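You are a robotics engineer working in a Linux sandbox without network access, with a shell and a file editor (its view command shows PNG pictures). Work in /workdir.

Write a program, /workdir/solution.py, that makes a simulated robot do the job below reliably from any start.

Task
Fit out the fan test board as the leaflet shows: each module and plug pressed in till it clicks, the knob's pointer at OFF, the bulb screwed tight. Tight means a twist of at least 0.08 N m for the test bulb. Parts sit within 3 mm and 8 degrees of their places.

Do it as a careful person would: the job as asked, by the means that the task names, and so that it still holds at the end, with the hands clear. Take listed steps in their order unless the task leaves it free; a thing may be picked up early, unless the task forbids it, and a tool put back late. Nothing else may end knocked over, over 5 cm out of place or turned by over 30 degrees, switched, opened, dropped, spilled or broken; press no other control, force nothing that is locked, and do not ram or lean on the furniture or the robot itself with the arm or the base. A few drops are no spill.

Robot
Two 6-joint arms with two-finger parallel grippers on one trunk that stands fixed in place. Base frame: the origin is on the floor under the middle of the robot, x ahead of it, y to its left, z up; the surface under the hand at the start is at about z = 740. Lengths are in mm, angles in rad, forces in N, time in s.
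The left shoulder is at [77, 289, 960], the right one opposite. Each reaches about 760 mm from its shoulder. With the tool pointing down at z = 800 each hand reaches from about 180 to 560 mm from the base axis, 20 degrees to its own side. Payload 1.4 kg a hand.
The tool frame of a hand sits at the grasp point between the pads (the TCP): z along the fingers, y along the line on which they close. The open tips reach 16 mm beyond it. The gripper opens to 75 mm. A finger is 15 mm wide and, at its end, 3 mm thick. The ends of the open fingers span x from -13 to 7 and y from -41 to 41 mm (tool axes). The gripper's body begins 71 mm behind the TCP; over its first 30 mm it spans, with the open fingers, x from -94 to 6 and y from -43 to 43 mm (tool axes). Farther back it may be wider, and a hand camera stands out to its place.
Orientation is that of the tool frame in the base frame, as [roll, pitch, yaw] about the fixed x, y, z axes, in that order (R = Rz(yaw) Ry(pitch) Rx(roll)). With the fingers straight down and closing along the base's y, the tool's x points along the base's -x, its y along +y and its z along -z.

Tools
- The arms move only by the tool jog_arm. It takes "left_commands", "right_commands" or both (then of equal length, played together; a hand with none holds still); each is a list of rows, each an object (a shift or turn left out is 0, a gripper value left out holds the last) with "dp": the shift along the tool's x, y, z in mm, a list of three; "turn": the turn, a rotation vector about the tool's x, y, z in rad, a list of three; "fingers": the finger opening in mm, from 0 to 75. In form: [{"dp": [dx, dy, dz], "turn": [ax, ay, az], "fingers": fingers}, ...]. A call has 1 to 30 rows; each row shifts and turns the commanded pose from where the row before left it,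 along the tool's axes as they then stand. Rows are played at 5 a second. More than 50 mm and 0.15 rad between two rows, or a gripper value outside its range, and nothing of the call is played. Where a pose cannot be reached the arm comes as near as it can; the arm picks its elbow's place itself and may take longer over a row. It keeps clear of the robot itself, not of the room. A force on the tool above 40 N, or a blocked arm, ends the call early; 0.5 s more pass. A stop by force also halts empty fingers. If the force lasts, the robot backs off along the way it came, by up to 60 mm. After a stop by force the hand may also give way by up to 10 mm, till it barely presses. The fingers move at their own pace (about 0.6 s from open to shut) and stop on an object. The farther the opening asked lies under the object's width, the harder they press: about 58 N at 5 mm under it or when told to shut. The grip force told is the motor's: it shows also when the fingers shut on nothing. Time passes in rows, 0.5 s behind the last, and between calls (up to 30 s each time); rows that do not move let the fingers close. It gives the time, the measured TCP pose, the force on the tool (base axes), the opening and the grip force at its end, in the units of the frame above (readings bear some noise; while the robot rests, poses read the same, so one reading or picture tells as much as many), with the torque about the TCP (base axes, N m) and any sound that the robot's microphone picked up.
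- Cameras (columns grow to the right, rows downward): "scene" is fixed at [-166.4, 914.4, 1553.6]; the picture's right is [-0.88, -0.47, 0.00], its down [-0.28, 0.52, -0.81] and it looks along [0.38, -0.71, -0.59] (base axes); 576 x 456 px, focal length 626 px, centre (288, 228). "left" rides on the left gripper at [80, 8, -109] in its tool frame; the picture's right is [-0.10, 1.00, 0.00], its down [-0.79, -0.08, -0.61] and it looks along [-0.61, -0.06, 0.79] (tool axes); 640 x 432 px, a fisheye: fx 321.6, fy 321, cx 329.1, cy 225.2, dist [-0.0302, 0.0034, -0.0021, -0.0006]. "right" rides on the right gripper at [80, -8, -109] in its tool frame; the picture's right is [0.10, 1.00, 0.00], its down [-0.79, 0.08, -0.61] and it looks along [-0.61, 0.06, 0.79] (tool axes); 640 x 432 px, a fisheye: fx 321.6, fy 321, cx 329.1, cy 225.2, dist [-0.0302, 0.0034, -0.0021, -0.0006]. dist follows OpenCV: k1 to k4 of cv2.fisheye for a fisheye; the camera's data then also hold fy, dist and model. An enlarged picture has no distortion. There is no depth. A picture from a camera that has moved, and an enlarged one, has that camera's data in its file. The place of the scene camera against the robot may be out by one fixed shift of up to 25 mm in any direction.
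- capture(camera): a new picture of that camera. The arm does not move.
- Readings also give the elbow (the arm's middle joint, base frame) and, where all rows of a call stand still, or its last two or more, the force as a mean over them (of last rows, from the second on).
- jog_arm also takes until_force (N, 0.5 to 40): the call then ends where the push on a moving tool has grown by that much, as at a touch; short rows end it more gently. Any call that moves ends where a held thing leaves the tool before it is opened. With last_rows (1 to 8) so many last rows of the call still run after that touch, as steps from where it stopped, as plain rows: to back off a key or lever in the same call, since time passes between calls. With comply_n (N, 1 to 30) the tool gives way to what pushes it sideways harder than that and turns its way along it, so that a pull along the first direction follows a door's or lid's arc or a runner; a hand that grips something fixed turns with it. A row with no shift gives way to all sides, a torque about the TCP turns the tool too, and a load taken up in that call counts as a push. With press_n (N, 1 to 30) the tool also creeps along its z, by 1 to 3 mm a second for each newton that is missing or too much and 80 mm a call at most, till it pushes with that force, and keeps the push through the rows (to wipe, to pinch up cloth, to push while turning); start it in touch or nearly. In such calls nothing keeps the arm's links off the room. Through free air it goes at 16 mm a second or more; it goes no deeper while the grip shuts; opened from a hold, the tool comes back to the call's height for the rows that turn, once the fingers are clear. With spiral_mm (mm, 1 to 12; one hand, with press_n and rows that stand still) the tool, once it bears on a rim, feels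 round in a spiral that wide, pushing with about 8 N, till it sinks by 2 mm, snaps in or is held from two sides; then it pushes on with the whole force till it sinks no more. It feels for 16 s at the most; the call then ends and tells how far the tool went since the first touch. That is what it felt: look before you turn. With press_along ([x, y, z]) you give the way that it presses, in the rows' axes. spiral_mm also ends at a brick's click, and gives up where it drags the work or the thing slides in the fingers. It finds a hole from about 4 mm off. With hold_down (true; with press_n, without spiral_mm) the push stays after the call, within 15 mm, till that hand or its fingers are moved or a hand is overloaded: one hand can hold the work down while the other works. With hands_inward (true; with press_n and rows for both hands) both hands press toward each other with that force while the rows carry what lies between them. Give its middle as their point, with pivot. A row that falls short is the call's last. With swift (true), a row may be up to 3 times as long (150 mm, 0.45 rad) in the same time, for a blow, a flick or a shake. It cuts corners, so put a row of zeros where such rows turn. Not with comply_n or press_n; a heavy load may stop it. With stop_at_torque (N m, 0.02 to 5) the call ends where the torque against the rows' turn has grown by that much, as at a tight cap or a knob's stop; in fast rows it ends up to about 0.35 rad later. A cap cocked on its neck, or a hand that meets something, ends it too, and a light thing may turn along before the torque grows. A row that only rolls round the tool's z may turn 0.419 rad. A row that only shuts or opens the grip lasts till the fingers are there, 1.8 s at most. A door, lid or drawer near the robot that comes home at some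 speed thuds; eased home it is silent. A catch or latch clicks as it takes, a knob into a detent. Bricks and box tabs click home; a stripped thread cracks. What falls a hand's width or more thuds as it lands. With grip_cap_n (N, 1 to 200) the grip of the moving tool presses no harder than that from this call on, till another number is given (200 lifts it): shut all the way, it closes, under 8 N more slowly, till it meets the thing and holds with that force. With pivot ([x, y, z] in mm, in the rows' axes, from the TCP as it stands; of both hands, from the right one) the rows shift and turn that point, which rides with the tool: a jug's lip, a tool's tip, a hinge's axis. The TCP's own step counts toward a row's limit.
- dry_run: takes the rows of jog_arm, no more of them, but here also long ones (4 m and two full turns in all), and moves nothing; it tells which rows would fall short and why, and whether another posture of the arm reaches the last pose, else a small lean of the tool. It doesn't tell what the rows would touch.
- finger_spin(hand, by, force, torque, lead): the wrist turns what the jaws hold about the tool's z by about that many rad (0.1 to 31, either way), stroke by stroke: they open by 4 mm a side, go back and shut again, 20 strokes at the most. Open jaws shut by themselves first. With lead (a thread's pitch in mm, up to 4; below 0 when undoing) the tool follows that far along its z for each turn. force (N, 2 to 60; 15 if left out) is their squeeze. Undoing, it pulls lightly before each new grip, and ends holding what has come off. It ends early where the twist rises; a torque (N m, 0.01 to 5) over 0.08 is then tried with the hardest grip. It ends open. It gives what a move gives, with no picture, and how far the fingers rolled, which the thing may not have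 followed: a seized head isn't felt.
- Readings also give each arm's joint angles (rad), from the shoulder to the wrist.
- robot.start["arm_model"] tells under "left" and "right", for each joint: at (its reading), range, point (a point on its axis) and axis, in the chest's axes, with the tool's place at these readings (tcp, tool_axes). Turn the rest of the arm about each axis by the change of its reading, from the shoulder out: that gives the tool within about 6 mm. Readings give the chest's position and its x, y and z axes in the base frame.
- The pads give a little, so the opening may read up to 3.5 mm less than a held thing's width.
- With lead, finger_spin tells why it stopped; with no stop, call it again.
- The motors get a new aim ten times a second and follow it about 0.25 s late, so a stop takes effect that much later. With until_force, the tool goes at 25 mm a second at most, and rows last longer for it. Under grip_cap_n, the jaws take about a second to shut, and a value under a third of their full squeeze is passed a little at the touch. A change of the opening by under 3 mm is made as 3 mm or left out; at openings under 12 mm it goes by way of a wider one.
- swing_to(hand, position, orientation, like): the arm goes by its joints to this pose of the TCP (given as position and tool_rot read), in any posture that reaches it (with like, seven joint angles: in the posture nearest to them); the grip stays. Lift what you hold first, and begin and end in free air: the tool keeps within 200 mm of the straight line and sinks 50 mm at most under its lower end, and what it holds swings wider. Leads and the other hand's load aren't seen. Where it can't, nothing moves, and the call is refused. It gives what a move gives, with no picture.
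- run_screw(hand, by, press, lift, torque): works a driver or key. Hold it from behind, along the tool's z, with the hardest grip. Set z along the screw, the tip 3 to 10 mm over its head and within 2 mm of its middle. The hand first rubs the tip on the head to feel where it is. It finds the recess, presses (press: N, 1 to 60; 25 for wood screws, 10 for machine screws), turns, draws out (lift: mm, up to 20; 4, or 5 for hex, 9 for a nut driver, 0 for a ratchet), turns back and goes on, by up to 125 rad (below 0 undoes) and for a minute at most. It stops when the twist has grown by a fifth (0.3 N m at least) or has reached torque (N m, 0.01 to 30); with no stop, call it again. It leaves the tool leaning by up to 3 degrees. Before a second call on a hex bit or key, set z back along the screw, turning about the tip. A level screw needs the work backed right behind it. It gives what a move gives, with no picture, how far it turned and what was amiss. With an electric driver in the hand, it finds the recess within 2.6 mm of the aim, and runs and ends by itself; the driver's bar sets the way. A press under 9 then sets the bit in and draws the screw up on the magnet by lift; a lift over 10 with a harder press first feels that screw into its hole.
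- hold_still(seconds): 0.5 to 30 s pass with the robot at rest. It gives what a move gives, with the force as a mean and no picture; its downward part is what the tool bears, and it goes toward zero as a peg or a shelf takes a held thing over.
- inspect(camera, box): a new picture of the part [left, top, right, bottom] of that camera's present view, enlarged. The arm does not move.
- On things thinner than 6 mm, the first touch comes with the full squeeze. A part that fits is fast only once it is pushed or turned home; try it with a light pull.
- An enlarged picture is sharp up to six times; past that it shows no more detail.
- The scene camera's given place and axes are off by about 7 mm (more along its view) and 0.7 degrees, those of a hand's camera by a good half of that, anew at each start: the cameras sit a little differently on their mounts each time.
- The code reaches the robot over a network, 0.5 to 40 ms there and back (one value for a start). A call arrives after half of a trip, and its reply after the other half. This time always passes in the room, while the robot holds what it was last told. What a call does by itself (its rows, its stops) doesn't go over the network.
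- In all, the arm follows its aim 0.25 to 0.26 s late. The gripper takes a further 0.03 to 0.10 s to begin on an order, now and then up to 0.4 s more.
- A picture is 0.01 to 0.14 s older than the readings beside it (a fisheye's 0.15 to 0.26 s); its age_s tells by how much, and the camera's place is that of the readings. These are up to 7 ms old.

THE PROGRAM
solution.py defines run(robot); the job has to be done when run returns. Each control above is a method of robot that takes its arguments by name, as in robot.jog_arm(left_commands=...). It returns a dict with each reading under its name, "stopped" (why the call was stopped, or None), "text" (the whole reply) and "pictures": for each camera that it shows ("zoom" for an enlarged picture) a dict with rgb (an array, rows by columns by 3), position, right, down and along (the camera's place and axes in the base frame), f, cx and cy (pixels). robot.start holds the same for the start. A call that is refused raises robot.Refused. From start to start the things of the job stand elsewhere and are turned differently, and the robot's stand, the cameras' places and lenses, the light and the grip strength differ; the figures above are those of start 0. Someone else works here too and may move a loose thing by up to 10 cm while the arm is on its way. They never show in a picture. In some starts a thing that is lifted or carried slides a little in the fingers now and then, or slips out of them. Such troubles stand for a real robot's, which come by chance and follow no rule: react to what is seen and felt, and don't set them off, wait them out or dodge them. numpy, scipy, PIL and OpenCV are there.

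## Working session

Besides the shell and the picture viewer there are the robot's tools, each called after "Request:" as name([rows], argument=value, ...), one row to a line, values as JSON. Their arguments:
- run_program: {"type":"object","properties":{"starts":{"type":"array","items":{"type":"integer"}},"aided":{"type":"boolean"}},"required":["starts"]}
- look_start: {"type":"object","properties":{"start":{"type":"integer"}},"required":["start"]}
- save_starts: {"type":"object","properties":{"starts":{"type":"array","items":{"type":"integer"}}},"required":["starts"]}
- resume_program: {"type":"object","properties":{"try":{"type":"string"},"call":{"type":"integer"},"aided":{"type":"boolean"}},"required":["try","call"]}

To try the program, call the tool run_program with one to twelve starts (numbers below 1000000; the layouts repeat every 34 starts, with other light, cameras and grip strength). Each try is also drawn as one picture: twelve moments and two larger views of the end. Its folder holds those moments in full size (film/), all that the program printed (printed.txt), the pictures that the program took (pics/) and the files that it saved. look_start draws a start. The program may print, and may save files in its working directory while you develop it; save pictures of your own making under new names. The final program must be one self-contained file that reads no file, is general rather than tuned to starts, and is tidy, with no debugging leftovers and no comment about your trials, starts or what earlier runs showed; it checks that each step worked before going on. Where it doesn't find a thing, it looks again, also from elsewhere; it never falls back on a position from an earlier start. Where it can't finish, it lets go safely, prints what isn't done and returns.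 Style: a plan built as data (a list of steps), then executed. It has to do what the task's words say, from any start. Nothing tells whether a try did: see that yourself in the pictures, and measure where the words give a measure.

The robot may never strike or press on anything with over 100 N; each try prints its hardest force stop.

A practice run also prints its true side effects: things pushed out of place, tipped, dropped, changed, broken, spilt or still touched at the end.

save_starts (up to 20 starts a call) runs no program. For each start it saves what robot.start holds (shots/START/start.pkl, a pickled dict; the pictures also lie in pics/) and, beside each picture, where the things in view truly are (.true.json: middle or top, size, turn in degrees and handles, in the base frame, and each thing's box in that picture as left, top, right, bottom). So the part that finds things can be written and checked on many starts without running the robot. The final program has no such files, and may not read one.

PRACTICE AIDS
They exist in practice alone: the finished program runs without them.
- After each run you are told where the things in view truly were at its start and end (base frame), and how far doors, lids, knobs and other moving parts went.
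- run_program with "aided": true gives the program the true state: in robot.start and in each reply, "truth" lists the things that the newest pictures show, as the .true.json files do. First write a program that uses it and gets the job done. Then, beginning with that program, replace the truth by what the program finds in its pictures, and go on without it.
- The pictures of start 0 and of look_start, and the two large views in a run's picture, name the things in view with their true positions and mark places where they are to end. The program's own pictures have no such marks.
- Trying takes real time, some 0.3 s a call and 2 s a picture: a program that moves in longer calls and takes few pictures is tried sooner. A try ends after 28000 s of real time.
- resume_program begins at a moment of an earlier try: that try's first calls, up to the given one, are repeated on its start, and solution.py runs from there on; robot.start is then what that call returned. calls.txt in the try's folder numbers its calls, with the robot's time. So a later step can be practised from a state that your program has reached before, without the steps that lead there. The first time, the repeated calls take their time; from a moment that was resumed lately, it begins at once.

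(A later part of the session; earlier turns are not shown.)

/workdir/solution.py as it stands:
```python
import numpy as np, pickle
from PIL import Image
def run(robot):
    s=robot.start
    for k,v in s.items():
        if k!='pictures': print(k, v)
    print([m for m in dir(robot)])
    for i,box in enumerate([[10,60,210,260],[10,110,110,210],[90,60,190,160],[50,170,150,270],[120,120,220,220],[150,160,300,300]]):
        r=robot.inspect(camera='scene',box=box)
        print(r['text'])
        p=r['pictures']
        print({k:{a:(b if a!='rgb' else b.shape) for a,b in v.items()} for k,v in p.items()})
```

View /workdir/tmp/m.png

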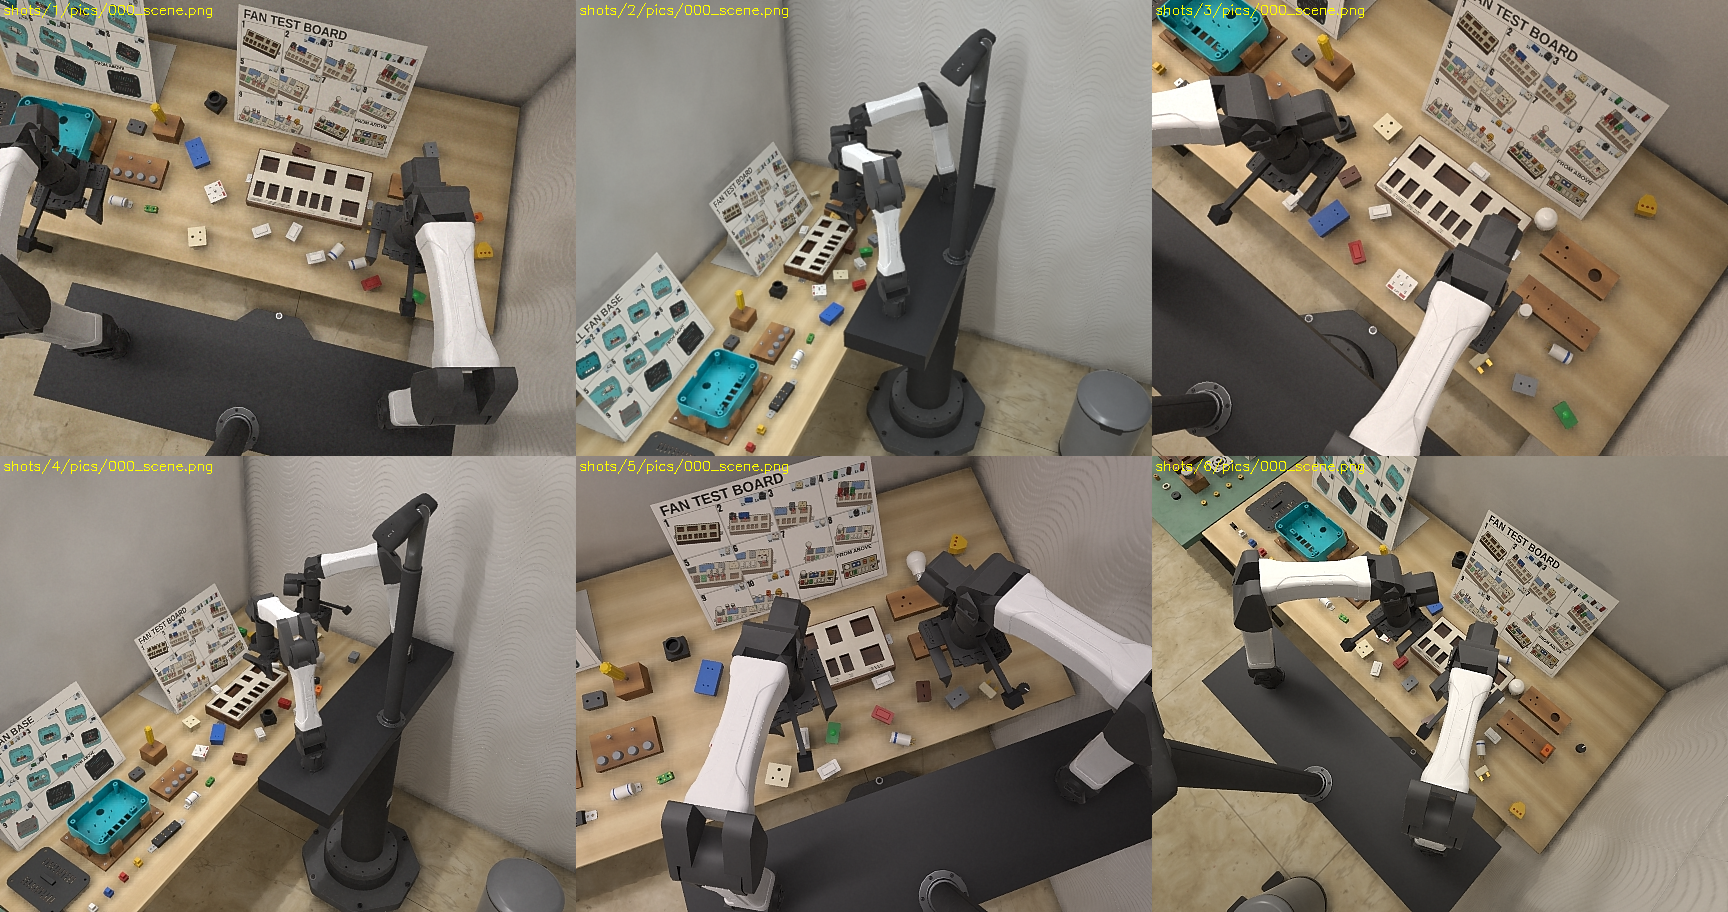

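View /workdir/tmp/m2.png

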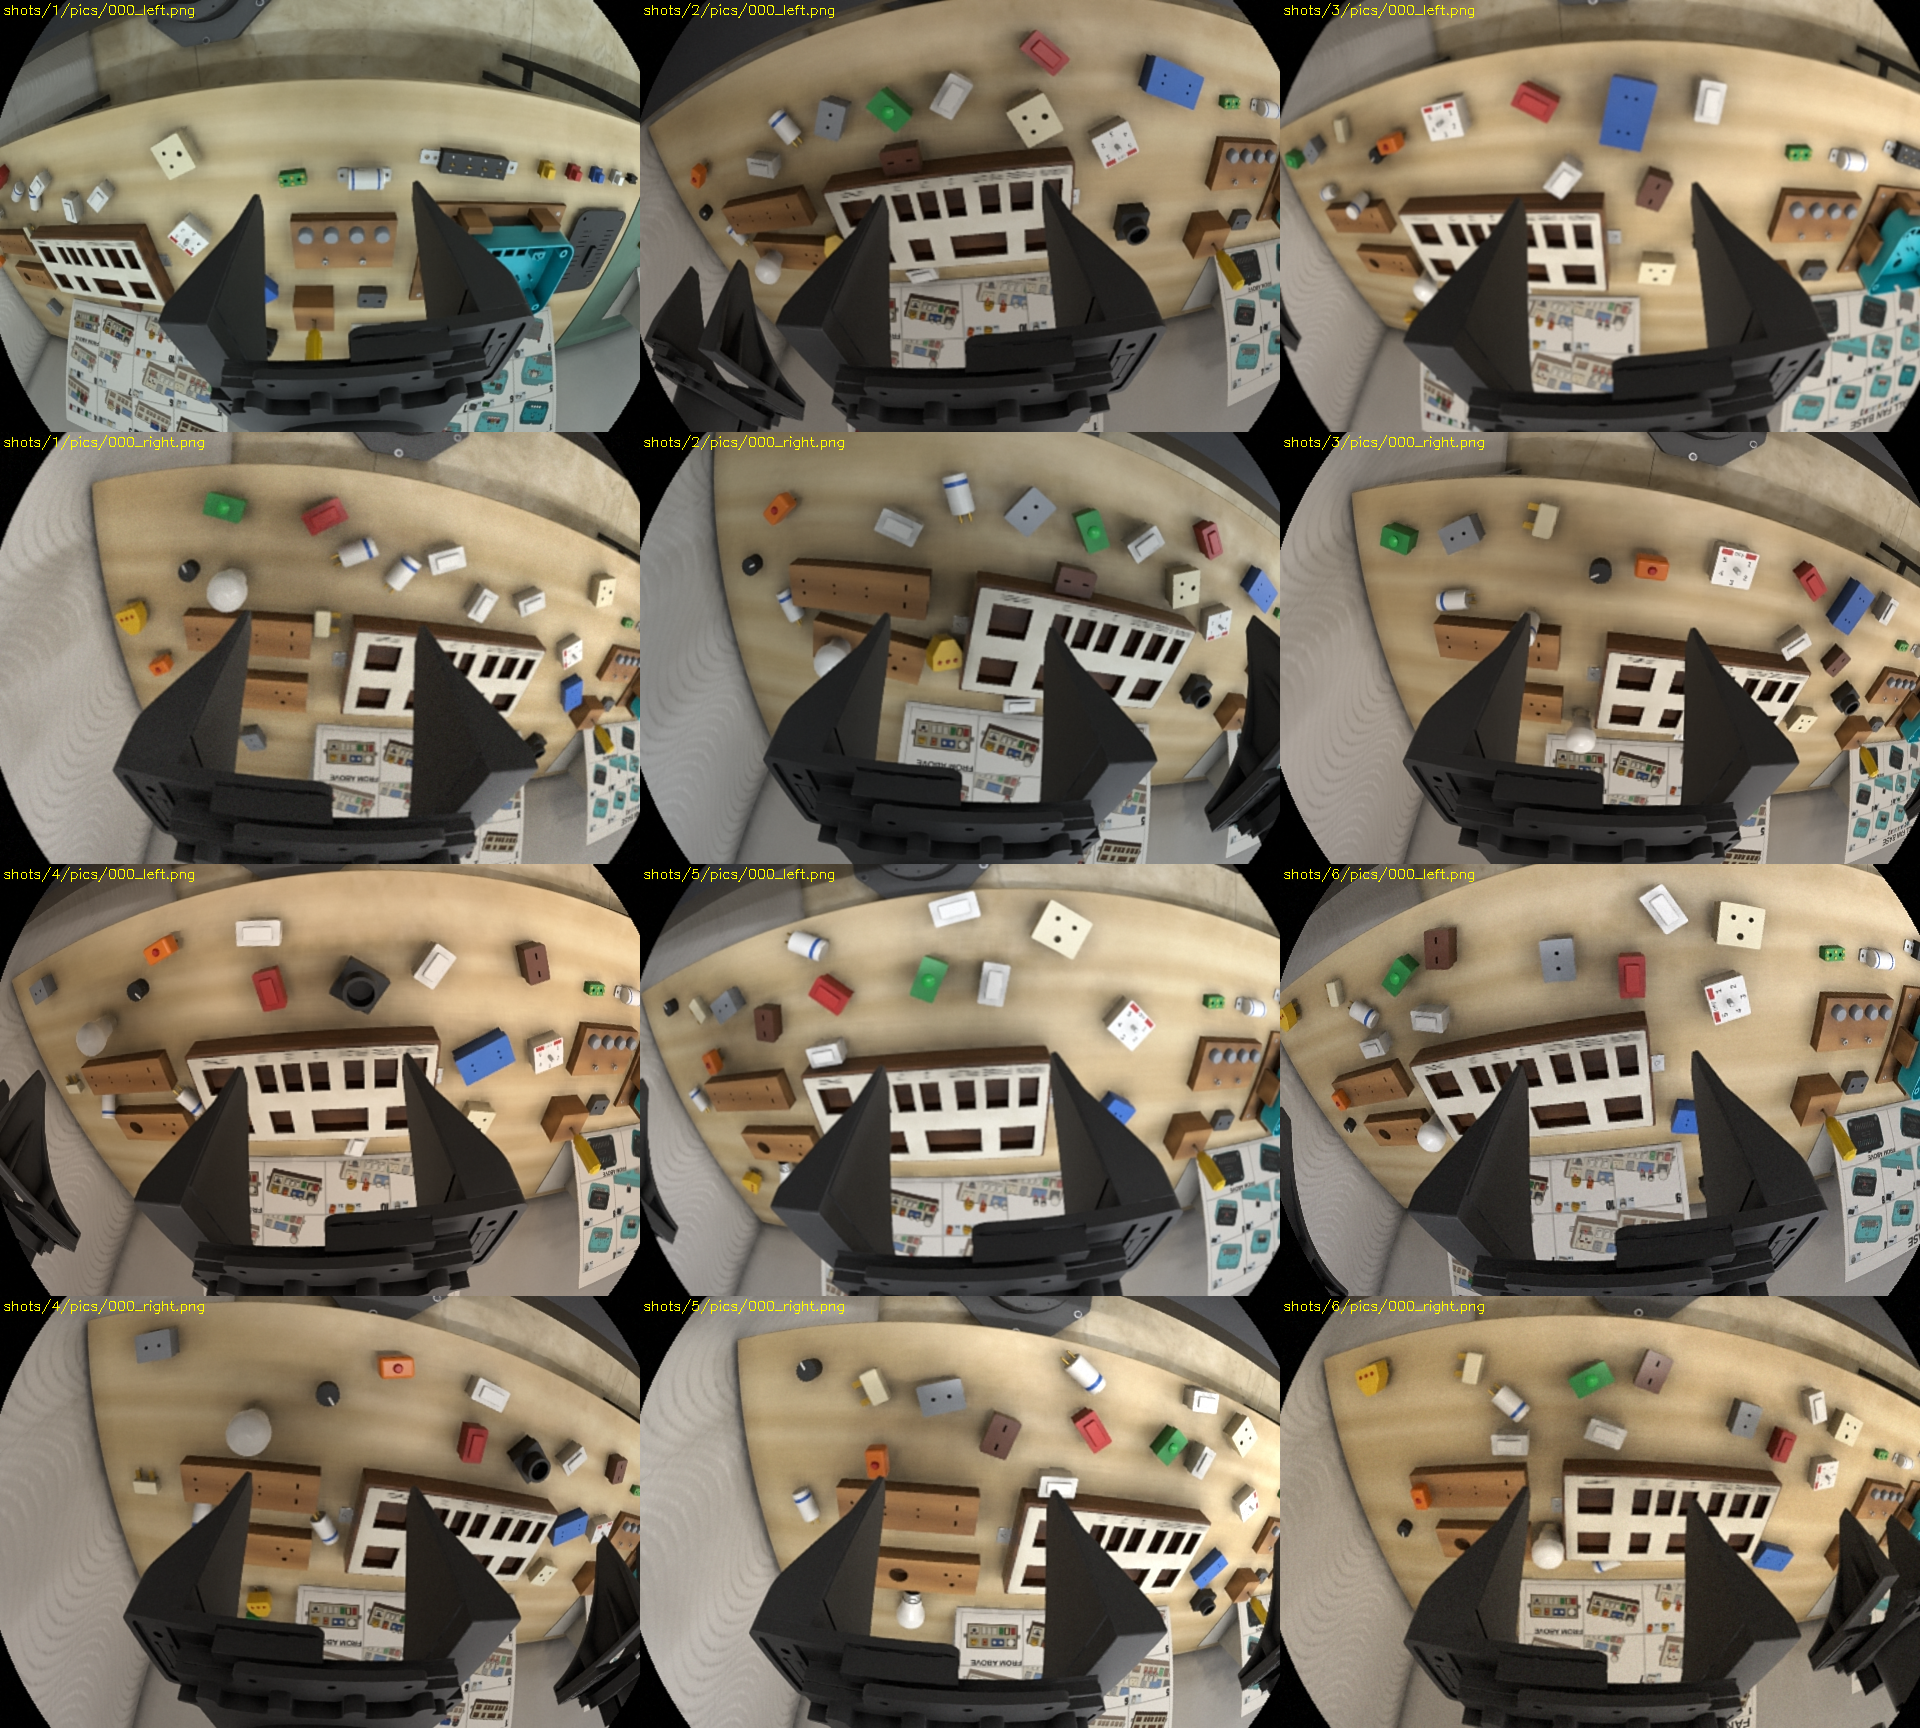

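```bash
cd /workdir; cat > tab.py <<'EOF'
import json,glob,collections,pickle
D=collections.defaultdict(list)
for s in range(20):
    seen={}
    for c in ['scene','left','right']:
        for t in json.load(open(f'shots/{s}/pics/000_{c}.true.json'))['things']:
            seen[(t['name'],tuple(t['centre']))]=t
    for (n,c),t in seen.items():
        D[n].append((s,t))
for n,l in D.items():
    print(n,l[0][1]['size'],len(l), set(k for s,t in l for k in t))
    print('  ',' | '.join(f"{s}:{int(t['centre'][0])},{int(t['centre'][1])},{int(t['centre'][2])} y{int(t['yaw'])} t{t['tilt']}" for s,t in l))
EOF
python3 tab.py; python3 -c "
import pickle
for s in range(20):
    d=pickle.load(open(f'/workdir/shots/{s}/start.pkl','rb'))
    print(s,d['left_position'],d['right_position'],d['chest position'],d['pictures']['scene']['position'],d['pictures']['scene']['f'],d['pictures']['left']['f'],d['pictures']['right']['f'])
print(d.keys())
"
```

```text
bulb holder [48.0, 44.0, 46.0] 20 {'box', 'tilt', 'foot_top_z', 'centre', 'yaw', 'size', 'name'}
   0:396,208,763 y97 t0 | 1:709,269,763 y-21 t0 | 2:466,267,763 y-1 t0 | 3:511,213,763 y152 t0 | 4:341,133,763 y56 t0 | 5:599,363,763 y89 t0 | 6:748,223,763 y111 t0 | 7:549,327,763 y-41 t0 | 8:456,224,763 y103 t0 | 9:568,291,763 y-77 t0 | 10:605,245,763 y-123 t0 | 11:488,231,763 y-121 t0 | 12:602,218,763 y-66 t0 | 13:484,285,763 y169 t0 | 14:574,347,763 y31 t0 | 15:475,221,763 y5 t0 | 16:350,236,763 y84 t0 | 17:360,169,763 y114 t0 | 18:449,303,763 y-23 t0 | 19:328,207,763 y46 t0
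capacitor socket [74.0, 44.0, 27.0] 20 {'box', 'tilt', 'foot_top_z', 'centre', 'yaw', 'size', 'name'}
   0:493,232,753 y-9 t0 | 1:557,278,753 y36 t0 | 2:264,295,753 y-105 t0 | 3:343,100,753 y-13 t0 | 4:437,287,753 y120 t0 | 5:511,313,753 y151 t0 | 6:565,182,753 y76 t0 | 7:426,20,753 y22 t0 | 8:357,203,753 y-102 t0 | 9:578,198,753 y-74 t0 | 10:453,310,753 y166 t0 | 11:390,305,753 y-85 t0 | 12:477,164,753 y43 t0 | 13:579,246,753 y155 t0 | 14:467,292,753 y-169 t0 | 15:544,327,753 y-149 t0 | 16:528,303,753 y-155 t0 | 17:459,161,753 y2 t0 | 18:647,294,753 y-118 t0 | 19:538,339,753 y55 t0
two-pin socket [32.0, 44.0, 27.0] 20 {'box', 'tilt', 'foot_top_z', 'centre', 'yaw', 'size', 'name'}
   0:273,-26,753 y34 t0 | 1:699,-317,753 y110 t0 | 2:271,-91,753 y-121 t0 | 3:332,-406,753 y-157 t0 | 4:264,-323,753 y-174 t0 | 5:296,-181,753 y17 t0 | 6:322,41,753 y84 t0 | 7:484,-425,753 y82 t0 | 8:277,-361,753 y97 t0 | 9:319,51,753 y-114 t0 | 10:424,72,753 y114 t0 | 11:266,61,753 y117 t0 | 12:344,-160,753 y176 t0 | 13:385,-195,753 y-13 t0 | 14:360,85,753 y-52 t0 | 15:740,-322,753 y55 t0 | 16:387,-339,753 y-40 t0 | 17:502,-507,753 y94 t0 | 18:335,35,753 y-65 t0 | 19:307,-126,753 y160 t0
three-pin socket [48.0, 44.0, 27.0] 20 {'box', 'tilt', 'foot_top_z', 'centre', 'yaw', 'size', 'name'}
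   0:431,306,753 y-176 t0 | 1:340,216,753 y19 t0 | 2:306,129,753 y26 t0 | 3:573,138,753 y-96 t0 | 4:545,298,753 y169 t0 | 5:263,228,753 y-118 t0 | 6:304,222,753 y-98 t0 | 7:455,166,753 y175 t0 | 8:286,327,753 y-37 t0 | 9:478,389,753 y9 t0 | 10:547,342,753 y-142 t0 | 11:290,254,753 y-89 t0 | 12:491,253,753 y-60 t0 | 13:363,329,753 y-60 t0 | 14:437,384,753 y-157 t0 | 15:599,242,753 y106 t0 | 16:290,348,753 y136 t0 | 17:246,192,753 y153 t0 | 18:351,191,753 y-168 t0 | 19:345,367,753 y102 t0
main switch [26.0, 44.0, 31.0] 20 {'box', 'tilt', 'foot_top_z', 'centre', 'yaw', 'size', 'name'}
   0:283,-263,755 y77 t0 | 1:324,-228,755 y33 t0 | 2:234,143,755 y-45 t0 | 3:326,8,755 y-34 t0 | 4:338,39,755 y-83 t0 | 5:312,-18,755 y-44 t0 | 6:351,110,755 y84 t0 | 7:424,-81,755 y-13 t0 | 8:372,90,755 y-26 t0 | 9:327,227,755 y-73 t0 | 10:414,145,755 y-7 t0 | 11:290,-173,755 y-15 t0 | 12:367,-26,755 y-97 t0 | 13:348,164,755 y-146 t0 | 14:408,175,755 y57 t0 | 15:421,-196,755 y-26 t0 | 16:366,127,755 y72 t0 | 17:307,-108,755 y58 t0 | 18:345,95,755 y114 t0 | 19:249,-92,755 y21 t0
fuse base [30.0, 44.0, 27.0] 20 {'box', 'tilt', 'foot_top_z', 'centre', 'yaw', 'size', 'name'}
   0:336,344,753 y127 t0 | 1:623,13,753 y-11 t0 | 2:336,-23,753 y0 t0 | 3:437,129,753 y69 t0 | 4:310,334,753 y111 t0 | 5:333,-118,753 y75 t0 | 6:278,-83,753 y-107 t0 | 7:411,304,753 y33 t0 | 8:558,245,753 y1 t0 | 9:273,368,753 y35 t0 | 10:323,-65,753 y6 t0 | 11:280,118,753 y-88 t0 | 12:292,162,753 y-95 t0 | 13:627,162,753 y172 t0 | 14:380,300,753 y-117 t0 | 15:375,206,753 y-77 t0 | 16:431,355,753 y13 t0 | 17:227,-276,753 y112 t0 | 18:546,304,753 y144 t0 | 19:257,109,753 y-91 t0
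pilot lamp [26.0, 44.0, 32.0] 20 {'box', 'tilt', 'foot_top_z', 'centre', 'yaw', 'size', 'name'}
   0:325,-97,756 y121 t0 | 1:318,-337,756 y-16 t0 | 2:275,-21,756 y125 t0 | 3:336,-496,756 y-20 t0 | 4:722,-215,756 y-89 t0 | 5:309,95,756 y-117 t0 | 6:292,-149,756 y-149 t0 | 7:440,-347,756 y10 t0 | 8:253,-69,756 y-62 t0 | 9:271,-318,756 y-163 t0 | 10:388,-97,756 y-69 t0 | 11:317,-326,756 y-145 t0 | 12:359,-84,756 y-39 t0 | 13:320,-237,756 y83 t0 | 14:521,-353,756 y133 t0 | 15:680,16,756 y80 t0 | 16:311,-137,756 y116 t0 | 17:237,-70,756 y-116 t0 | 18:584,-8,756 y165 t0 | 19:308,-303,756 y167 t0
rocker switch [26.0, 44.0, 31.0] 60 {'box', 'tilt', 'foot_top_z', 'centre', 'yaw', 'size', 'name'}
   0:257,113,755 y-120 t0 | 0:338,-16,755 y-3 t0 | 0:488,-434,755 y-154 t0 | 1:390,63,755 y33 t0 | 1:355,-83,755 y26 t0 | 1:405,-16,755 y74 t0 | 2:306,-218,755 y160 t0 | 2:525,-41,755 y11 t0 | 2:270,46,755 y52 t0 | 3:327,181,755 y84 t0 | 3:613,-77,755 y179 t0 | 3:418,26,755 y50 t0 | 4:320,210,755 y-123 t0 | 4:575,121,755 y72 t0 | 4:274,38,755 y172 t0 | 5:318,159,755 y78 t0 | 5:383,-43,755 y4 t0 | 5:239,127,755 y-169 t0 | 6:356,-130,755 y-19 t0 | 6:285,147,755 y120 t0 | 6:371,-243,755 y-2 t0 | 7:384,-159,755 y-177 t0 | 7:376,117,755 y140 t0 | 7:360,-287,755 y-68 t0 | 8:281,36,755 y-87 t0 | 8:343,-125,755 y53 t0 | 8:363,18,755 y-167 t0 | 9:275,153,755 y-63 t0 | 9:569,15,755 y18 t0 | 9:352,-95,755 y98 t0 | 10:324,148,755 y-52 t0 | 10:397,-159,755 y141 t0 | 10:364,82,755 y-9 t0 | 11:261,-22,755 y-53 t0 | 11:329,43,755 y29 t0 | 11:269,-97,755 y11 t0 | 12:412,-149,755 y-98 t0 | 12:369,222,755 y-94 t0 | 12:638,-158,755 y156 t0 | 13:370,34,755 y100 t0 | 13:344,-28,755 y49 t0 | 13:403,-301,755 y-23 t0 | 14:670,189,755 y-156 t0 | 14:442,-6,755 y153 t0 | 14:423,-87,755 y-158 t0 | 15:407,-99,755 y137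 t0 | 15:678,165,755 y-29 t0 | 15:462,-288,755 y102 t0 | 16:282,146,755 y115 t0 | 16:271,34,755 y15 t0 | 16:310,-43,755 y-57 t0 | 17:262,-210,755 y-161 t0 | 17:310,-33,755 y0 t0 | 17:325,-180,755 y128 t0 | 18:486,228,755 y138 t0 | 18:272,72,755 y164 t0 | 18:415,196,755 y18 t0 | 19:325,96,755 y88 t0 | 19:263,-20,755 y112 t0 | 19:339,18,755 y164 t0
fan regulator [48.0, 44.0, 38.0] 20 {'box', 'tilt', 'foot_top_z', 'centre', 'yaw', 'size', 'name'}
   0:331,275,759 y83 t0 | 1:463,202,759 y-142 t0 | 2:340,222,759 y-62 t0 | 3:332,-105,759 y92 t0 | 4:431,384,759 y111 t0 | 5:367,316,759 y52 t0 | 6:386,209,759 y-165 t0 | 7:377,234,759 y-4 t0 | 8:361,300,759 y-8 t0 | 9:370,289,759 y-175 t0 | 10:362,286,759 y91 t0 | 11:223,263,759 y75 t0 | 12:360,93,759 y65 t0 | 13:365,243,759 y-80 t0 | 14:438,96,759 y-176 t0 | 15:370,108,759 y-70 t0 | 16:273,273,759 y-3 t0 | 17:272,94,759 y4 t0 | 18:296,308,759 y117 t0 | 19:434,276,759 y-71 t0
test bulb [45.0, 45.0, 72.0] 20 {'box', 'tilt', 'foot_top_z', 'centre', 'yaw', 'size', 'name'}
   0:576,-79,776 y157 t0 | 1:407,-327,776 y172 t0 | 2:466,-287,782 y-99 t0 | 3:609,-248,776 y41 t0 | 4:350,-208,776 y131 t0 | 5:615,-211,759 y84 t78 | 6:520,-201,776 y-28 t0 | 7:639,-306,782 y-86 t0 | 8:517,-287,782 y-87 t0 | 9:620,-205,776 y-43 t0 | 10:592,-272,782 y-91 t0 | 11:467,-293,782 y-100 t0 | 12:608,-431,776 y-143 t0 | 13:690,-214,776 y90 t0 | 14:777,-190,776 y-133 t0 | 15:729,-248,776 y134 t0 | 16:577,-114,776 y28 t0 | 17:619,-364,776 y47 t0 | 18:518,-407,759 y171 t78 | 19:383,-72,776 y-104 t0
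fuse carrier [18.0, 38.0, 33.0] 20 {'box', 'tilt', 'foot_top_z', 'centre', 'yaw', 'size', 'name'}
   0:373,53,749 y16 t90 | 1:462,-211,749 y-160 t90 | 2:589,-273,749 y-35 t90 | 3:314,-318,749 y78 t90 | 4:445,-363,749 y-180 t90 | 5:293,-258,749 y116 t90 | 6:274,-291,749 y-105 t90 | 7:331,-30,749 y-11 t90 | 8:579,65,749 y-169 t90 | 9:372,-322,749 y-115 t90 | 10:522,-365,749 y-1 t90 | 11:554,-297,749 y91 t90 | 12:533,-417,749 y34 t90 | 13:411,-7,749 y143 t90 | 14:483,-234,749 y113 t90 | 15:450,-18,749 y172 t90 | 16:466,-321,749 y-95 t90 | 17:531,-79,749 y-113 t90 | 18:324,-173,749 y-155 t90 | 19:599,-193,749 y-174 t90
regulator knob [24.0, 24.0, 19.0] 20 {'box', 'tilt', 'foot_top_z', 'centre', 'yaw', 'size', 'name'}
   0:384,-45,749 y88 t0 | 1:400,-389,749 y113 t0 | 2:365,-418,749 y21 t0 | 3:367,-248,749 y-149 t0 | 4:313,-135,749 y-53 t0 | 5:269,-329,749 y123 t0 | 6:518,-450,749 y-106 t0 | 7:452,-208,749 y-23 t0 | 8:298,-15,749 y157 t0 | 9:536,-368,749 y-20 t0 | 10:311,-146,749 y-51 t0 | 11:395,-146,749 y-125 t0 | 12:413,-364,749 y107 t0 | 13:417,-91,749 y-43 t0 | 14:428,-239,749 y126 t0 | 15:657,-413,749 y-41 t0 | 16:346,75,749 y14 t0 | 17:361,-527,749 y5 t0 | 18:343,-323,749 y77 t0 | 19:362,-224,749 y112 t0
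test capacitor [24.0, 24.0, 53.0] 40 {'box', 'tilt', 'foot_top_z', 'centre', 'yaw', 'size', 'name'}
   0:566,36,752 y-28 t90 | 0:416,-320,766 y1 t6 | 1:367,-191,752 y29 t90 | 1:387,-132,752 y-119 t90 | 2:271,-161,752 y29 t90 | 2:422,-359,752 y113 t90 | 3:420,-421,752 y-162 t90 | 3:439,-325,766 y68 t4 | 4:482,-279,759 y-1 t46 | 4:488,-117,752 y-57 t90 | 5:447,-350,752 y-77 t90 | 5:249,-42,752 y-34 t90 | 6:574,-109,752 y122 t90 | 6:319,-245,752 y-45 t90 | 7:412,-224,752 y-69 t90 | 7:681,-14,752 y80 t90 | 8:372,-329,752 y-165 t90 | 8:534,-349,752 y118 t90 | 9:489,-266,752 y156 t90 | 9:389,-266,752 y-162 t90 | 10:405,-53,752 y55 t90 | 10:460,-372,752 y-77 t90 | 11:452,-363,752 y-76 t90 | 11:238,-342,752 y6 t90 | 12:308,-178,752 y20 t90 | 12:403,-211,752 y-1 t90 | 13:521,-168,752 y-103 t90 | 13:475,-412,752 y-129 t90 | 14:565,-315,752 y-87 t90 | 14:418,-198,752 y175 t90 | 15:692,-127,752 y120 t90 | 15:361,-81,752 y148 t90 | 16:374,-127,752 y-14 t90 | 16:333,52,752 y39 t90 | 17:244,-157,752 y60 t90 | 17:535,-123,752 y152 t90 | 18:261,-249,752 y18 t90 | 18:339,-24,752 y169 t90 | 19:484,-396,752 y8 t90 | 19:468,-118,752 y-90 t90
0 [318.1, 99.7, 969.3] [306.5, -129.4, 991.2] [-0.1, -0.0, 960.1] [-166.4  914.4 1553.6] 626.4 321.6 321.6
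1 [291.8, 409.9, 965.3] [330.2, -219.6, 997.9] [0.1, 0.1, 959.9] [ 190.6  -52.2 1804.7] 429.3 321.6 321.6
2 [266.6, 68.9, 969.0] [301.9, -138.8, 968.2] [0.1, 0.1, 960.0] [-318.3 1534.9 2169.4] 626.4 321.6 321.6
3 [315.4, 104.2, 967.7] [311.1, -241.4, 967.7] [-0.1, 0.0, 960.0] [ 231.5 -285.4 1794.6] 533.0 321.6 321.6
4 [314.1, 109.6, 969.1] [303.1, -136.5, 968.2] [-0.1, 0.0, 960.1] [-568.2 1357.1 2249.4] 626.4 321.6 321.6
5 [306.4, 126.8, 969.6] [296.1, -152.5, 968.5] [-0.0, -0.0, 960.1] [ 146.6   94.9 1805.9] 492.0 321.6 321.6
6 [325.2, 89.9, 968.2] [299.2, -144.1, 1003.0] [-0.0, -0.1, 959.9] [ 125.1 -249.8 1794.9] 364.6 321.6 321.6
7 [307.5, 126.8, 969.1] [316.0, -101.4, 969.2] [-0.1, 0.1, 960.0] [  24.1 -282.8 2051.3] 626.4 321.6 321.6
8 [319.3, 97.4, 970.4] [312.0, -127.2, 968.5] [-0.0, -0.1, 959.9] [ -40.2 -312.8 2048.6] 626.4 321.6 321.6
9 [298.7, 148.9, 969.0] [318.9, -101.2, 968.6] [0.0, -0.2, 960.1] [ 199.4 -105.8 1773.6] 547.8 321.6 321.6
10 [315.4, 115.6, 969.1] [295.7, -151.5, 991.6] [0.0, -0.0, 960.1] [ 195.  -131.5 1742. ] 536.1 321.6 321.6
11 [310.4, 119.1, 1004.4] [306.2, -127.4, 968.3] [0.0, 0.0, 960.0] [  54.8 1108.8 1175.8] 626.4 321.6 321.6
12 [261.7, 76.0, 1021.9] [348.1, -195.1, 968.3] [-0.1, -0.0, 960.1] [  64.5   94.3 2090.3] 626.4 321.6 321.6
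13 [275.6, 188.1, 1025.7] [319.1, -94.7, 969.0] [0.0, -0.1, 960.0] [  62.2  815.5 1716.1] 626.4 321.6 321.6
14 [334.8, 215.7, 968.2] [262.7, -80.5, 999.8] [-0.1, -0.1, 960.1] [ 299.9  122.1 1773.4] 468.9 321.6 321.6
15 [310.0, 118.2, 968.7] [343.1, -195.0, 967.9] [0.2, 0.2, 960.0] [ -11.   919.7 1556.6] 626.4 321.6 321.6
16 [268.6, 69.2, 969.4] [305.5, -140.0, 968.1] [0.1, -0.1, 960.0] [  91.1  879.5 1699.9] 626.4 321.6 321.6
17 [268.1, 40.0, 970.1] [289.2, -150.5, 969.8] [0.0, 0.0, 960.0] [ 127.4  653.9 1065.5] 564.1 321.6 321.6
18 [345.6, 195.9, 968.3] [318.3, -93.5, 969.9] [0.0, -0.1, 960.0] [ 151.9 -264.9 1794.7] 538.1 321.6 321.6
19 [324.3, 92.0, 968.6] [286.7, -172.0, 1031.0] [0.0, -0.0, 960.0] [  28.7  125.8 2135.7] 626.4 321.6 321.6
dict_keys(['stopped', 'text', 'time_s', 'left_position', 'left_tool_rot', 'left_wrist_force', 'left_torque', 'left_grip_width', 'left_finger_force', 'left_joint angles', 'left_elbow', 'right_position', 'right_tool_rot', 'right_wrist_force', 'right_torque', 'right_grip_width', 'right_finger_force', 'right_joint angles', 'right_elbow', 'chest position', 'chest axes', 'pictures', 'arm_model'])
```

```bash
cd /workdir; cat > kin0.py <<'EOF'
import pickle, numpy as np
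from scipy.spatial.transform import Rotation as Rot
np.set_printoptions(precision=3,suppress=True,linewidth=160)
def fk_all(m,q):
    R=np.eye(3);t=np.zeros(3);out=[]
    for i in range(7):
        if i==2: continue
        a=np.array(m['axis'][i]);a=a/np.linalg.norm(a);p=np.array(m['point'][i])
        out.append((R@p+t,R@a))
        Ri=Rot.from_rotvec(a*(q[i]-m['at'][i])).as_matrix()
        t=t+R@(p-Ri@p);R=R@Ri
    return out,R@np.array(m['tcp'])+t,R@np.array(m['tool_axes']).T
for s in [0,1,12]:
    d=pickle.load(open(f'shots/{s}/start.pkl','rb'))
    for h in ['left','right']:
        m=d['arm_model'][h]
        o,p,R=fk_all(m,[0,0,0,np.pi/2,np.pi/2,np.pi/2,0])
        print(s,h)
        for a in o: print('  ',a)
        print('  ',p,R.tolist() and R.flatten())
EOF
python3 kin0.py
```

```text
0 left
   (array([ 60. , 300. , -40.9]), array([ 0.,  0., -1.]))
   (array([ 79.997, 300.02 ,  -0.   ]), array([0., 1., 0.]))
   (array([ 79.984, 299.986, 264.034]), array([ 0.,  1., -0.]))
   (array([325.014, 299.95 , 323.965]), array([ 0.,  1., -0.]))
   (array([364.498, 300.015, 249.971]), array([ 1., -0., -0.]))
   (array([325.   , 299.964, 214.652]), array([ 0., -0.,  1.]))
   [281.013 300.037  83.707] [-1.  0. -0. -0.  1.  0.  0.  0. -1.]
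0 right
   (array([  60. , -300. ,  -40.9]), array([0., 0., 1.]))
   (array([  79.982, -300.021,    0.   ]), array([0., 1., 0.]))
   (array([  80.015, -299.98 ,  263.977]), array([0., 1., 0.]))
   (array([ 324.927, -299.983,  324.056]), array([ 0.,  1., -0.]))
   (array([ 364.454, -300.066,  250.054]), array([-1.,  0., -0.]))
   (array([ 324.976, -300.038,  214.738]), array([ 0.,  0., -1.]))
   [ 280.955 -300.024   83.726] [-1.  0.  0.  0.  1.  0. -0.  0. -1.]
1 left
   (array([ 60. , 300. , -40.9]), array([ 0.,  0., -1.]))
   (array([ 80.038, 299.975,   0.   ]), array([0., 1., 0.]))
   (array([ 80.003, 299.953, 263.975]), array([ 0.,  1., -0.]))
   (array([325.014, 299.948, 323.978]), array([0., 1., 0.]))
   (array([364.543, 299.945, 250.009]), array([ 1.,  0., -0.]))
   (array([324.961, 299.965, 214.735]), array([0., 0., 1.]))
   [280.956 299.981  83.721] [-1. -0. -0. -0.  1. -0.  0. -0. -1.]
1 right
   (array([  60. , -300. ,  -40.9]), array([0., 0., 1.]))
   (array([  80.009, -300.03 ,    0.   ]), array([0., 1., 0.]))
   (array([  79.997, -299.949,  264.031]), array([0., 1., 0.]))
   (array([ 325.034, -300.008,  324.025]), array([ 0.,  1., -0.]))
   (array([ 364.539, -300.021,  250.003]), array([-1.,  0.,  0.]))
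   (array([ 325.035, -300.067,  214.711]), array([-0.,  0., -1.]))
   [ 280.982 -300.066   83.685] [-1.  0. -0. -0.  1.  0.  0.  0. -1.]
12 left
   (array([ 60. , 300. , -40.9]), array([ 0.,  0., -1.]))
   (array([ 79.965, 299.962,  -0.   ]), array([0., 1., 0.]))
   (array([ 80.036, 299.987, 264.018]), array([0., 1., 0.]))
   (array([325.014, 299.947, 324.009]), array([0., 1., 0.]))
   (array([364.463, 299.962, 250.002]), array([ 1., -0., -0.]))
   (array([324.991, 299.974, 214.684]), array([0., 0., 1.]))
   [280.958 299.971  83.706] [-1.  0. -0.  0.  1. -0.  0. -0. -1.]
12 right
   (array([  60. , -300. ,  -40.9]), array([0., 0., 1.]))
   (array([  79.986, -300.01 ,    0.   ]), array([-0.,  1.,  0.]))
   (array([  79.99 , -299.97 ,  264.001]), array([-0.,  1.,  0.]))
   (array([ 324.99 , -299.918,  323.985]), array([-0.,  1.,  0.]))
   (array([ 364.459, -299.996,  249.964]), array([-1., -0.,  0.]))
   (array([ 324.989, -300.025,  214.661]), array([-0.,  0., -1.]))
   [ 281.003 -299.948   83.713] [-1.  0. -0.  0.  1.  0.  0.  0. -1.]
```

```bash
cd /workdir; mkdir -p dev; cat > dev/kin.py <<'EOF'
import numpy as np, cv2, time, pickle, os
from scipy.spatial.transform import Rotation as Rot
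np.set_printoptions(precision=2,suppress=True,linewidth=170)
SIDE={'left':1,'right':-1}
LO=np.array([-2.583,-1.535,0.035,-1.535,0.035,-2.059]); HI=np.array([3.019,2.059,3.054,1.535,3.106,2.059])
def rx(a): c,s=np.cos(a),np.sin(a); return np.array([[1,0,0],[0,c,-s],[0,s,c]])
def ry(a): c,s=np.cos(a),np.sin(a); return np.array([[c,0,s],[0,1,0],[-s,0,c]])
def rz(a): c,s=np.cos(a),np.sin(a); return np.array([[c,-s,0],[s,c,0],[0,0,1]])
def mk(R,p):
    T=np.eye(4);T[:3,:3]=R;T[:3,3]=p;return T
DOWN=np.diag([-1.,1,-1])
def fk(h,q,full=False):
    s=SIDE[h]
    R1=rz(-s*q[0]);p1=np.array([60,300.*s,960]);p2=p1+R1@[20,0,0]
    R2=R1@ry(q[1]);p3=p2+R2@[0,0,264]
    R3=R2@ry(q[2]-np.pi/2);p4=p3+R3@[245,0,60]
    R4=R3@ry(q[3]-np.pi/2);p5=p4+R4@[0,0,-74]
    R5=R4@rx(s*(q[4]-np.pi/2))
    R6=R5@rz(s*q[5]);p=p5+R6@[-44,0,-166.3]
    T=mk(R6@DOWN,p)
    if full:
        return T,[p1,p2,p3,p4,p5,p5],[-s*R1[:,2],R1[:,1],R1[:,1],R1[:,1],s*R4[:,0],s*R5[:,2]]
    return T
def ik(h,T):
    s=SIDE[h];x,z=T[:3,0],T[:3,2]
    w=T[:3,3]-166.3*z-44*x-[60,300.*s,960]
    az=np.arctan2(w[1],w[0]);R1=rz(az)
    w=R1.T@w;R=R1.T@T[:3,:3]@DOWN
    zz=R[:,2];pitch=np.arctan2(zz[0],zz[2]);roll=-np.arcsin(np.clip(zz[1],-1,1))
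    M=(ry(pitch)@rx(roll)).T@R;spin=np.arctan2(M[1,0],M[0,0])
    j=w+74*ry(pitch)[:,2]-[20,0,0];d=np.hypot(j[0],j[2]);L=np.hypot(245,60)
    c=(d*d-264**2-L*L)/(2*264*L)
    if abs(c)>1: return None
    b=np.arccos(c);q2=np.arctan2(j[0],j[2])-np.arctan2(L*np.sin(b),264+L*np.cos(b))
    q3=b+np.arctan2(60,245);q4=pitch-q2-q3+np.pi
    q=np.array([-s*az,q2,q3,q4,s*roll+np.pi/2,s*spin])
    if (q<LO).any() or (q>HI).any(): return None
    return q
def pose(r,h): return mk(Rot.from_euler('xyz',r[h+'_tool_rot']).as_matrix(),r[h+'_position'])
def joints(r,h): return np.array(r[h+'_joint angles'])[[0,1,3,4,5,6]]
def tool(p,yaw=0,tilt=0,roll=0): return mk(rz(yaw)@ry(-tilt)@rx(roll)@DOWN,p)
def swing(robot,h,T):
    q=ik(h,T)
    return robot.swing_to(hand=h,position=T[:3,3].tolist(),orientation=Rot.from_matrix(T[:3,:3]).as_euler('xyz').tolist(),like=np.insert(q,2,0).tolist())
def diff(A,B):
    return B[:3,3]-A[:3,3], np.degrees(Rot.from_matrix(B[:3,:3]@A[:3,:3].T).as_rotvec())
EOF
python3 - <<'EOF'
import sys; sys.path.insert(0,'/workdir/dev')
from kin import *
for s in [0,1,12]:
    d=pickle.load(open(f'/workdir/shots/{s}/start.pkl','rb'))
    for h in SIDE:
        print(diff(fk(h,joints(d,h)),pose(d,h)), ik(h,pose(d,h))-joints(d,h))
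EOF
cat > dev/e1.py <<'EOF'
def run(robot):
    h='left'
    def show(tag,r,T=None):
        global t0
        print(tag,'wall %.1f'%(time.time()-t0),'t',r.get('time_s'),r['stopped'],list(r.get('pictures',{})), diff(T,pose(r,h)) if T is not None else '', r.get(h+'_wrist_force'))
        t0=time.time()
    global t0
    t0=time.time()
    print(os.getcwd(),os.cpu_count())
    T=tool([380,150,900],0,0)
    r=swing(robot,h,T);show('swing',r,T);print(r['text'])
    r=robot.jog_arm(left_commands=[{'dp':[0,0,0]}]*2);show('zero',r,T);print(r['text'])
    for k in range(3):
        r=robot.jog_arm(left_commands=[{'dp':[0,0,10]}]);T=T@mk(np.eye(3),[0,0,10]);show('z',r,T)
    for k in range(3):
        r=robot.jog_arm(left_commands=[{'dp':[0,0,-10]}]);T=T@mk(np.eye(3),[0,0,-10]);show('-z',r,T)
    for k in range(5):
        r=robot.jog_arm(left_commands=[{'dp':[0,1,0]}]);T=T@mk(np.eye(3),[0,1,0]);show('y',r,T)
    for k in range(5):
        r=robot.jog_arm(left_commands=[{'dp':[0,-1,0]}]);T=T@mk(np.eye(3),[0,-1,0]);show('-y',r,T)
    for k in range(5):
        r=robot.jog_arm(left_commands=[{'dp':[1,0,0]}]);T=T@mk(np.eye(3),[1,0,0]);show('x',r,T)
    for k in range(5):
        r=robot.jog_arm(left_commands=[{'dp':[-1,0,0]}]);T=T@mk(np.eye(3),[-1,0,0]);show('-x',r,T)
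    r=robot.hold_still(seconds=2);show('hold',r,T)
    r=robot.capture(camera='left');print(r['text'],r.keys(),time.time()-t0);t0=time.time()
    print({k:{a:(b if a!='rgb' else b.shape) for a,b in v.items()} for k,v in r['pictures'].items()},time.time()-t0)
    for box in [[0,0,640,432],[160,108,480,324],[0,0,320,216],[280,150,380,250],[200,0,460,176]]:
        r=robot.inspect(camera='left',box=box);print(r['text'],time.time()-t0);t0=time.time()
        print({k:{a:(b if a!='rgb' else b.shape) for a,b in v.items()} for k,v in r['pictures'].items()})
    r=robot.jog_arm(left_commands=[{'fingers':0}]);show('shut',r,T)
    r=robot.capture(camera='left')
    r=robot.dry_run(left_commands=[{'dp':[-500,0,0]}]);print(r)
EOF
cat dev/kin.py dev/e1.py > solution.py
```

```text
(array([-0.56, -0.06,  0.09]), array([0.03, 0.03, 0.02])) [ 0. -0.  0.  0.  0.  0.]
(array([-0.06, -0.07,  0.19]), array([-0.02,  0.  ,  0.03])) [ 0. -0. -0.  0.  0. -0.]
(array([ 0.13,  0.32, -0.14]), array([ 0.15, -0.03,  0.03])) [ 0. -0.  0. -0.  0.  0.]
(array([-0.25, -0.49,  0.06]), array([ 0.  ,  0.03, -0.14])) [-0. -0.  0.  0. -0.  0.]
(array([ 0.38,  0.05, -0.12]), array([-0.07,  0.04,  0.14])) [-0.  0.  0. -0. -0.  0.]
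(array([ 0.08, -0.16,  0.04]), array([-0.03, -0.06, -0.02])) [-0. -0.  0. -0.  0.  0.]
```

Request:
run_program(starts=[0])

```text
start 0: the program ran to its end; ended at 25 s after 38 calls; force stops 0; side effects: none; picture: runs/003_start0/film.png
truly, at the start (base frame, mm): bulb holder middle [396.0, 208.0, 763.0], turned 97.0 degrees; capacitor socket middle [493.0, 232.0, 753.0], turned -9.0 degrees; two-pin socket middle [273.0, -26.0, 753.0], turned 34.0 degrees; three-pin socket middle [431.0, 306.0, 753.0], turned -176.0 degrees; main switch middle [283.0, -263.0, 755.0], turned 77.0 degrees; fuse base middle [336.0, 344.0, 753.0], turned 127.0 degrees; pilot lamp middle [325.0, -97.0, 756.0], turned 121.0 degrees; rocker switch middle [257.0, 113.0, 755.0], turned -120.0 degrees; rocker switch middle [338.0, -16.0, 755.0], turned -3.0 degrees; rocker switch middle [488.0, -434.0, 755.0], turned -154.0 degrees; fan regulator middle [331.0, 275.0, 759.0], turned 83.0 degrees; test bulb middle [576.0, -79.0, 776.0], turned 157.0 degrees; fuse carrier middle [373.0, 53.0, 749.0], turned 16.0 degrees; regulator knob middle [384.0, -45.0, 749.0], turned 88.0 degrees; test capacitor middle [566.0, 36.0, 752.0], turned -28.0 degrees; test capacitor middle [416.0, -320.0, 766.0], turned 1.0 degrees
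truly, at the end (base frame, mm): bulb holder middle [396.0, 208.0, 763.0], turned 97.0 degrees; capacitor socket middle [493.0, 232.0, 753.0], turned -9.0 degrees; two-pin socket middle [273.0, -26.0, 753.0], turned 34.0 degrees; three-pin socket middle [431.0, 306.0, 753.0], turned -176.0 degrees; main switch middle [283.0, -263.0, 755.0], turned 77.0 degrees; fuse base middle [336.0, 344.0, 753.0], turned 127.0 degrees; pilot lamp middle [325.0, -97.0, 756.0], turned 121.0 degrees; rocker switch middle [257.0, 113.0, 755.0], turned -120.0 degrees; rocker switch middle [338.0, -16.0, 755.0], turned -3.0 degrees; rocker switch middle [488.0, -434.0, 755.0], turned -154.0 degrees; fan regulator middle [331.0, 275.0, 759.0], turned 83.0 degrees; test bulb middle [576.0, -79.0, 776.0], turned 157.0 degrees; fuse carrier middle [373.0, 53.0, 749.0], turned 16.0 degrees; regulator knob middle [384.0, -45.0, 749.0], turned 88.0 degrees; test capacitor middle [566.0, 36.0, 752.0], turned -28.0 degrees; test capacitor middle [416.0, -320.0, 766.0], turned 1.0 degrees
44])) [-2.0, 1.5, -1.3]
taken dict_keys(['stopped', 'text', 'taken', 'pictures']) 1.8582301139831543
{'left': {'position': array([ 299.3,  158.8, 1002.9]), 'right': array([ 0.09,  1.  , -0.  ]), 'down': array([ 0.79, -0.07,  0.61]), 'along': array([ 0.6 , -0.06, -0.8 ]), 'f': 321.6, 'cx': 329.1, 'cy': 225.2, 'fy': 321.0, 'dist': array([-0.03,  0.  , -0.  , -0.  ]), 'model': 'fisheye', 'age_s': 0.169, 'rgb': (432, 640, 3)}} 8.106231689453125e-06
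0.46 times; it has an f, cx and cy of its own 1.5495214462280273
{'zoom': {'position': array([ 299.3,  158.8, 1002.9]), 'right': array([ 0.09,  1.  , -0.  ]), 'down': array([ 0.79, -0.07,  0.61]), 'along': array([ 0.6 , -0.06, -0.8 ]), 'f': 149.2, 'cx': 319.8, 'cy': 319.8, 'age_s': 0.176, 'rgb': (640, 640, 3)}}
1.71 times; it has an f, cx and cy of its own 1.483191728591919
{'zoom': {'position': array([ 299.3,  158.8, 1003. ]), 'right': array([ 0.09,  1.  , -0.  ]), 'down': array([ 0.79, -0.07,  0.61]), 'along': array([ 0.6 , -0.06, -0.8 ]), 'f': 550.3, 'cx': 342.1, 'cy': 340.2, 'age_s': 0.17, 'rgb': (640, 640, 3)}}
0.94 times; it has an f, cx and cy of its own 1.5452110767364502
{'zoom': {'position': array([ 299.3,  158.8, 1003. ]), 'right': array([ 0.09,  1.  , -0.  ]), 'down': array([ 0.79, -0.07,  0.61]), 'along': array([ 0.6 , -0.06, -0.8 ]), 'f': 302.4, 'cx': 648.4, 'cy': 648.4, 'age_s': 0.163, 'rgb': (640, 640, 3)}}
6.21 times; it has an f, cx and cy of its own 1.4416279792785645
{'zoom': {'position': array([ 299.3,  158.8, 1003. ]), 'right': array([ 0.09,  1.  , -0.  ]), 'down': array([ 0.79, -0.07,  0.61]), 'along': array([ 0.6 , -0.06, -0.8 ]), 'f': 1997.9, 'cx': 314.0, 'cy': 482.8, 'age_s': 0.17, 'rgb': (640, 640, 3)}}
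1.84 times; it has an f, cx and cy of its own 1.3845186233520508
{'zoom': {'position': array([ 299.3,  158.8, 1003. ]), 'right': array([ 0.09,  1.  , -0.  ]), 'down': array([ 0.79, -0.07,  0.61]), 'along': array([ 0.6 , -0.06, -0.8 ]), 'f': 590.9, 'cx': 317.2, 'cy': 643.5, 'age_s': 0.187, 'rgb': (640, 640, 3)}}
shut wall 0.9 t 25.2 None [] (array([-1.5,  0.7, -6.6]), array([-0.02,  0.46,  0.32])) [-0.7, -0.1, -1.1]
{'stopped': None, 'text': 'left hand would fall short: row 1 (row 1: joint 4 at its end (1 is at the shoulder); short by 388.0 mm and 0.0 rad; no clear posture reaches the last pose from here)', 'left hand would fall short': 'row 1 (row 1: joint 4 at its end (1 is at the shoulder); short by 388.0 mm and 0.0 rad; no clear posture reaches the last pose from here)', 'pictures': {}}
```

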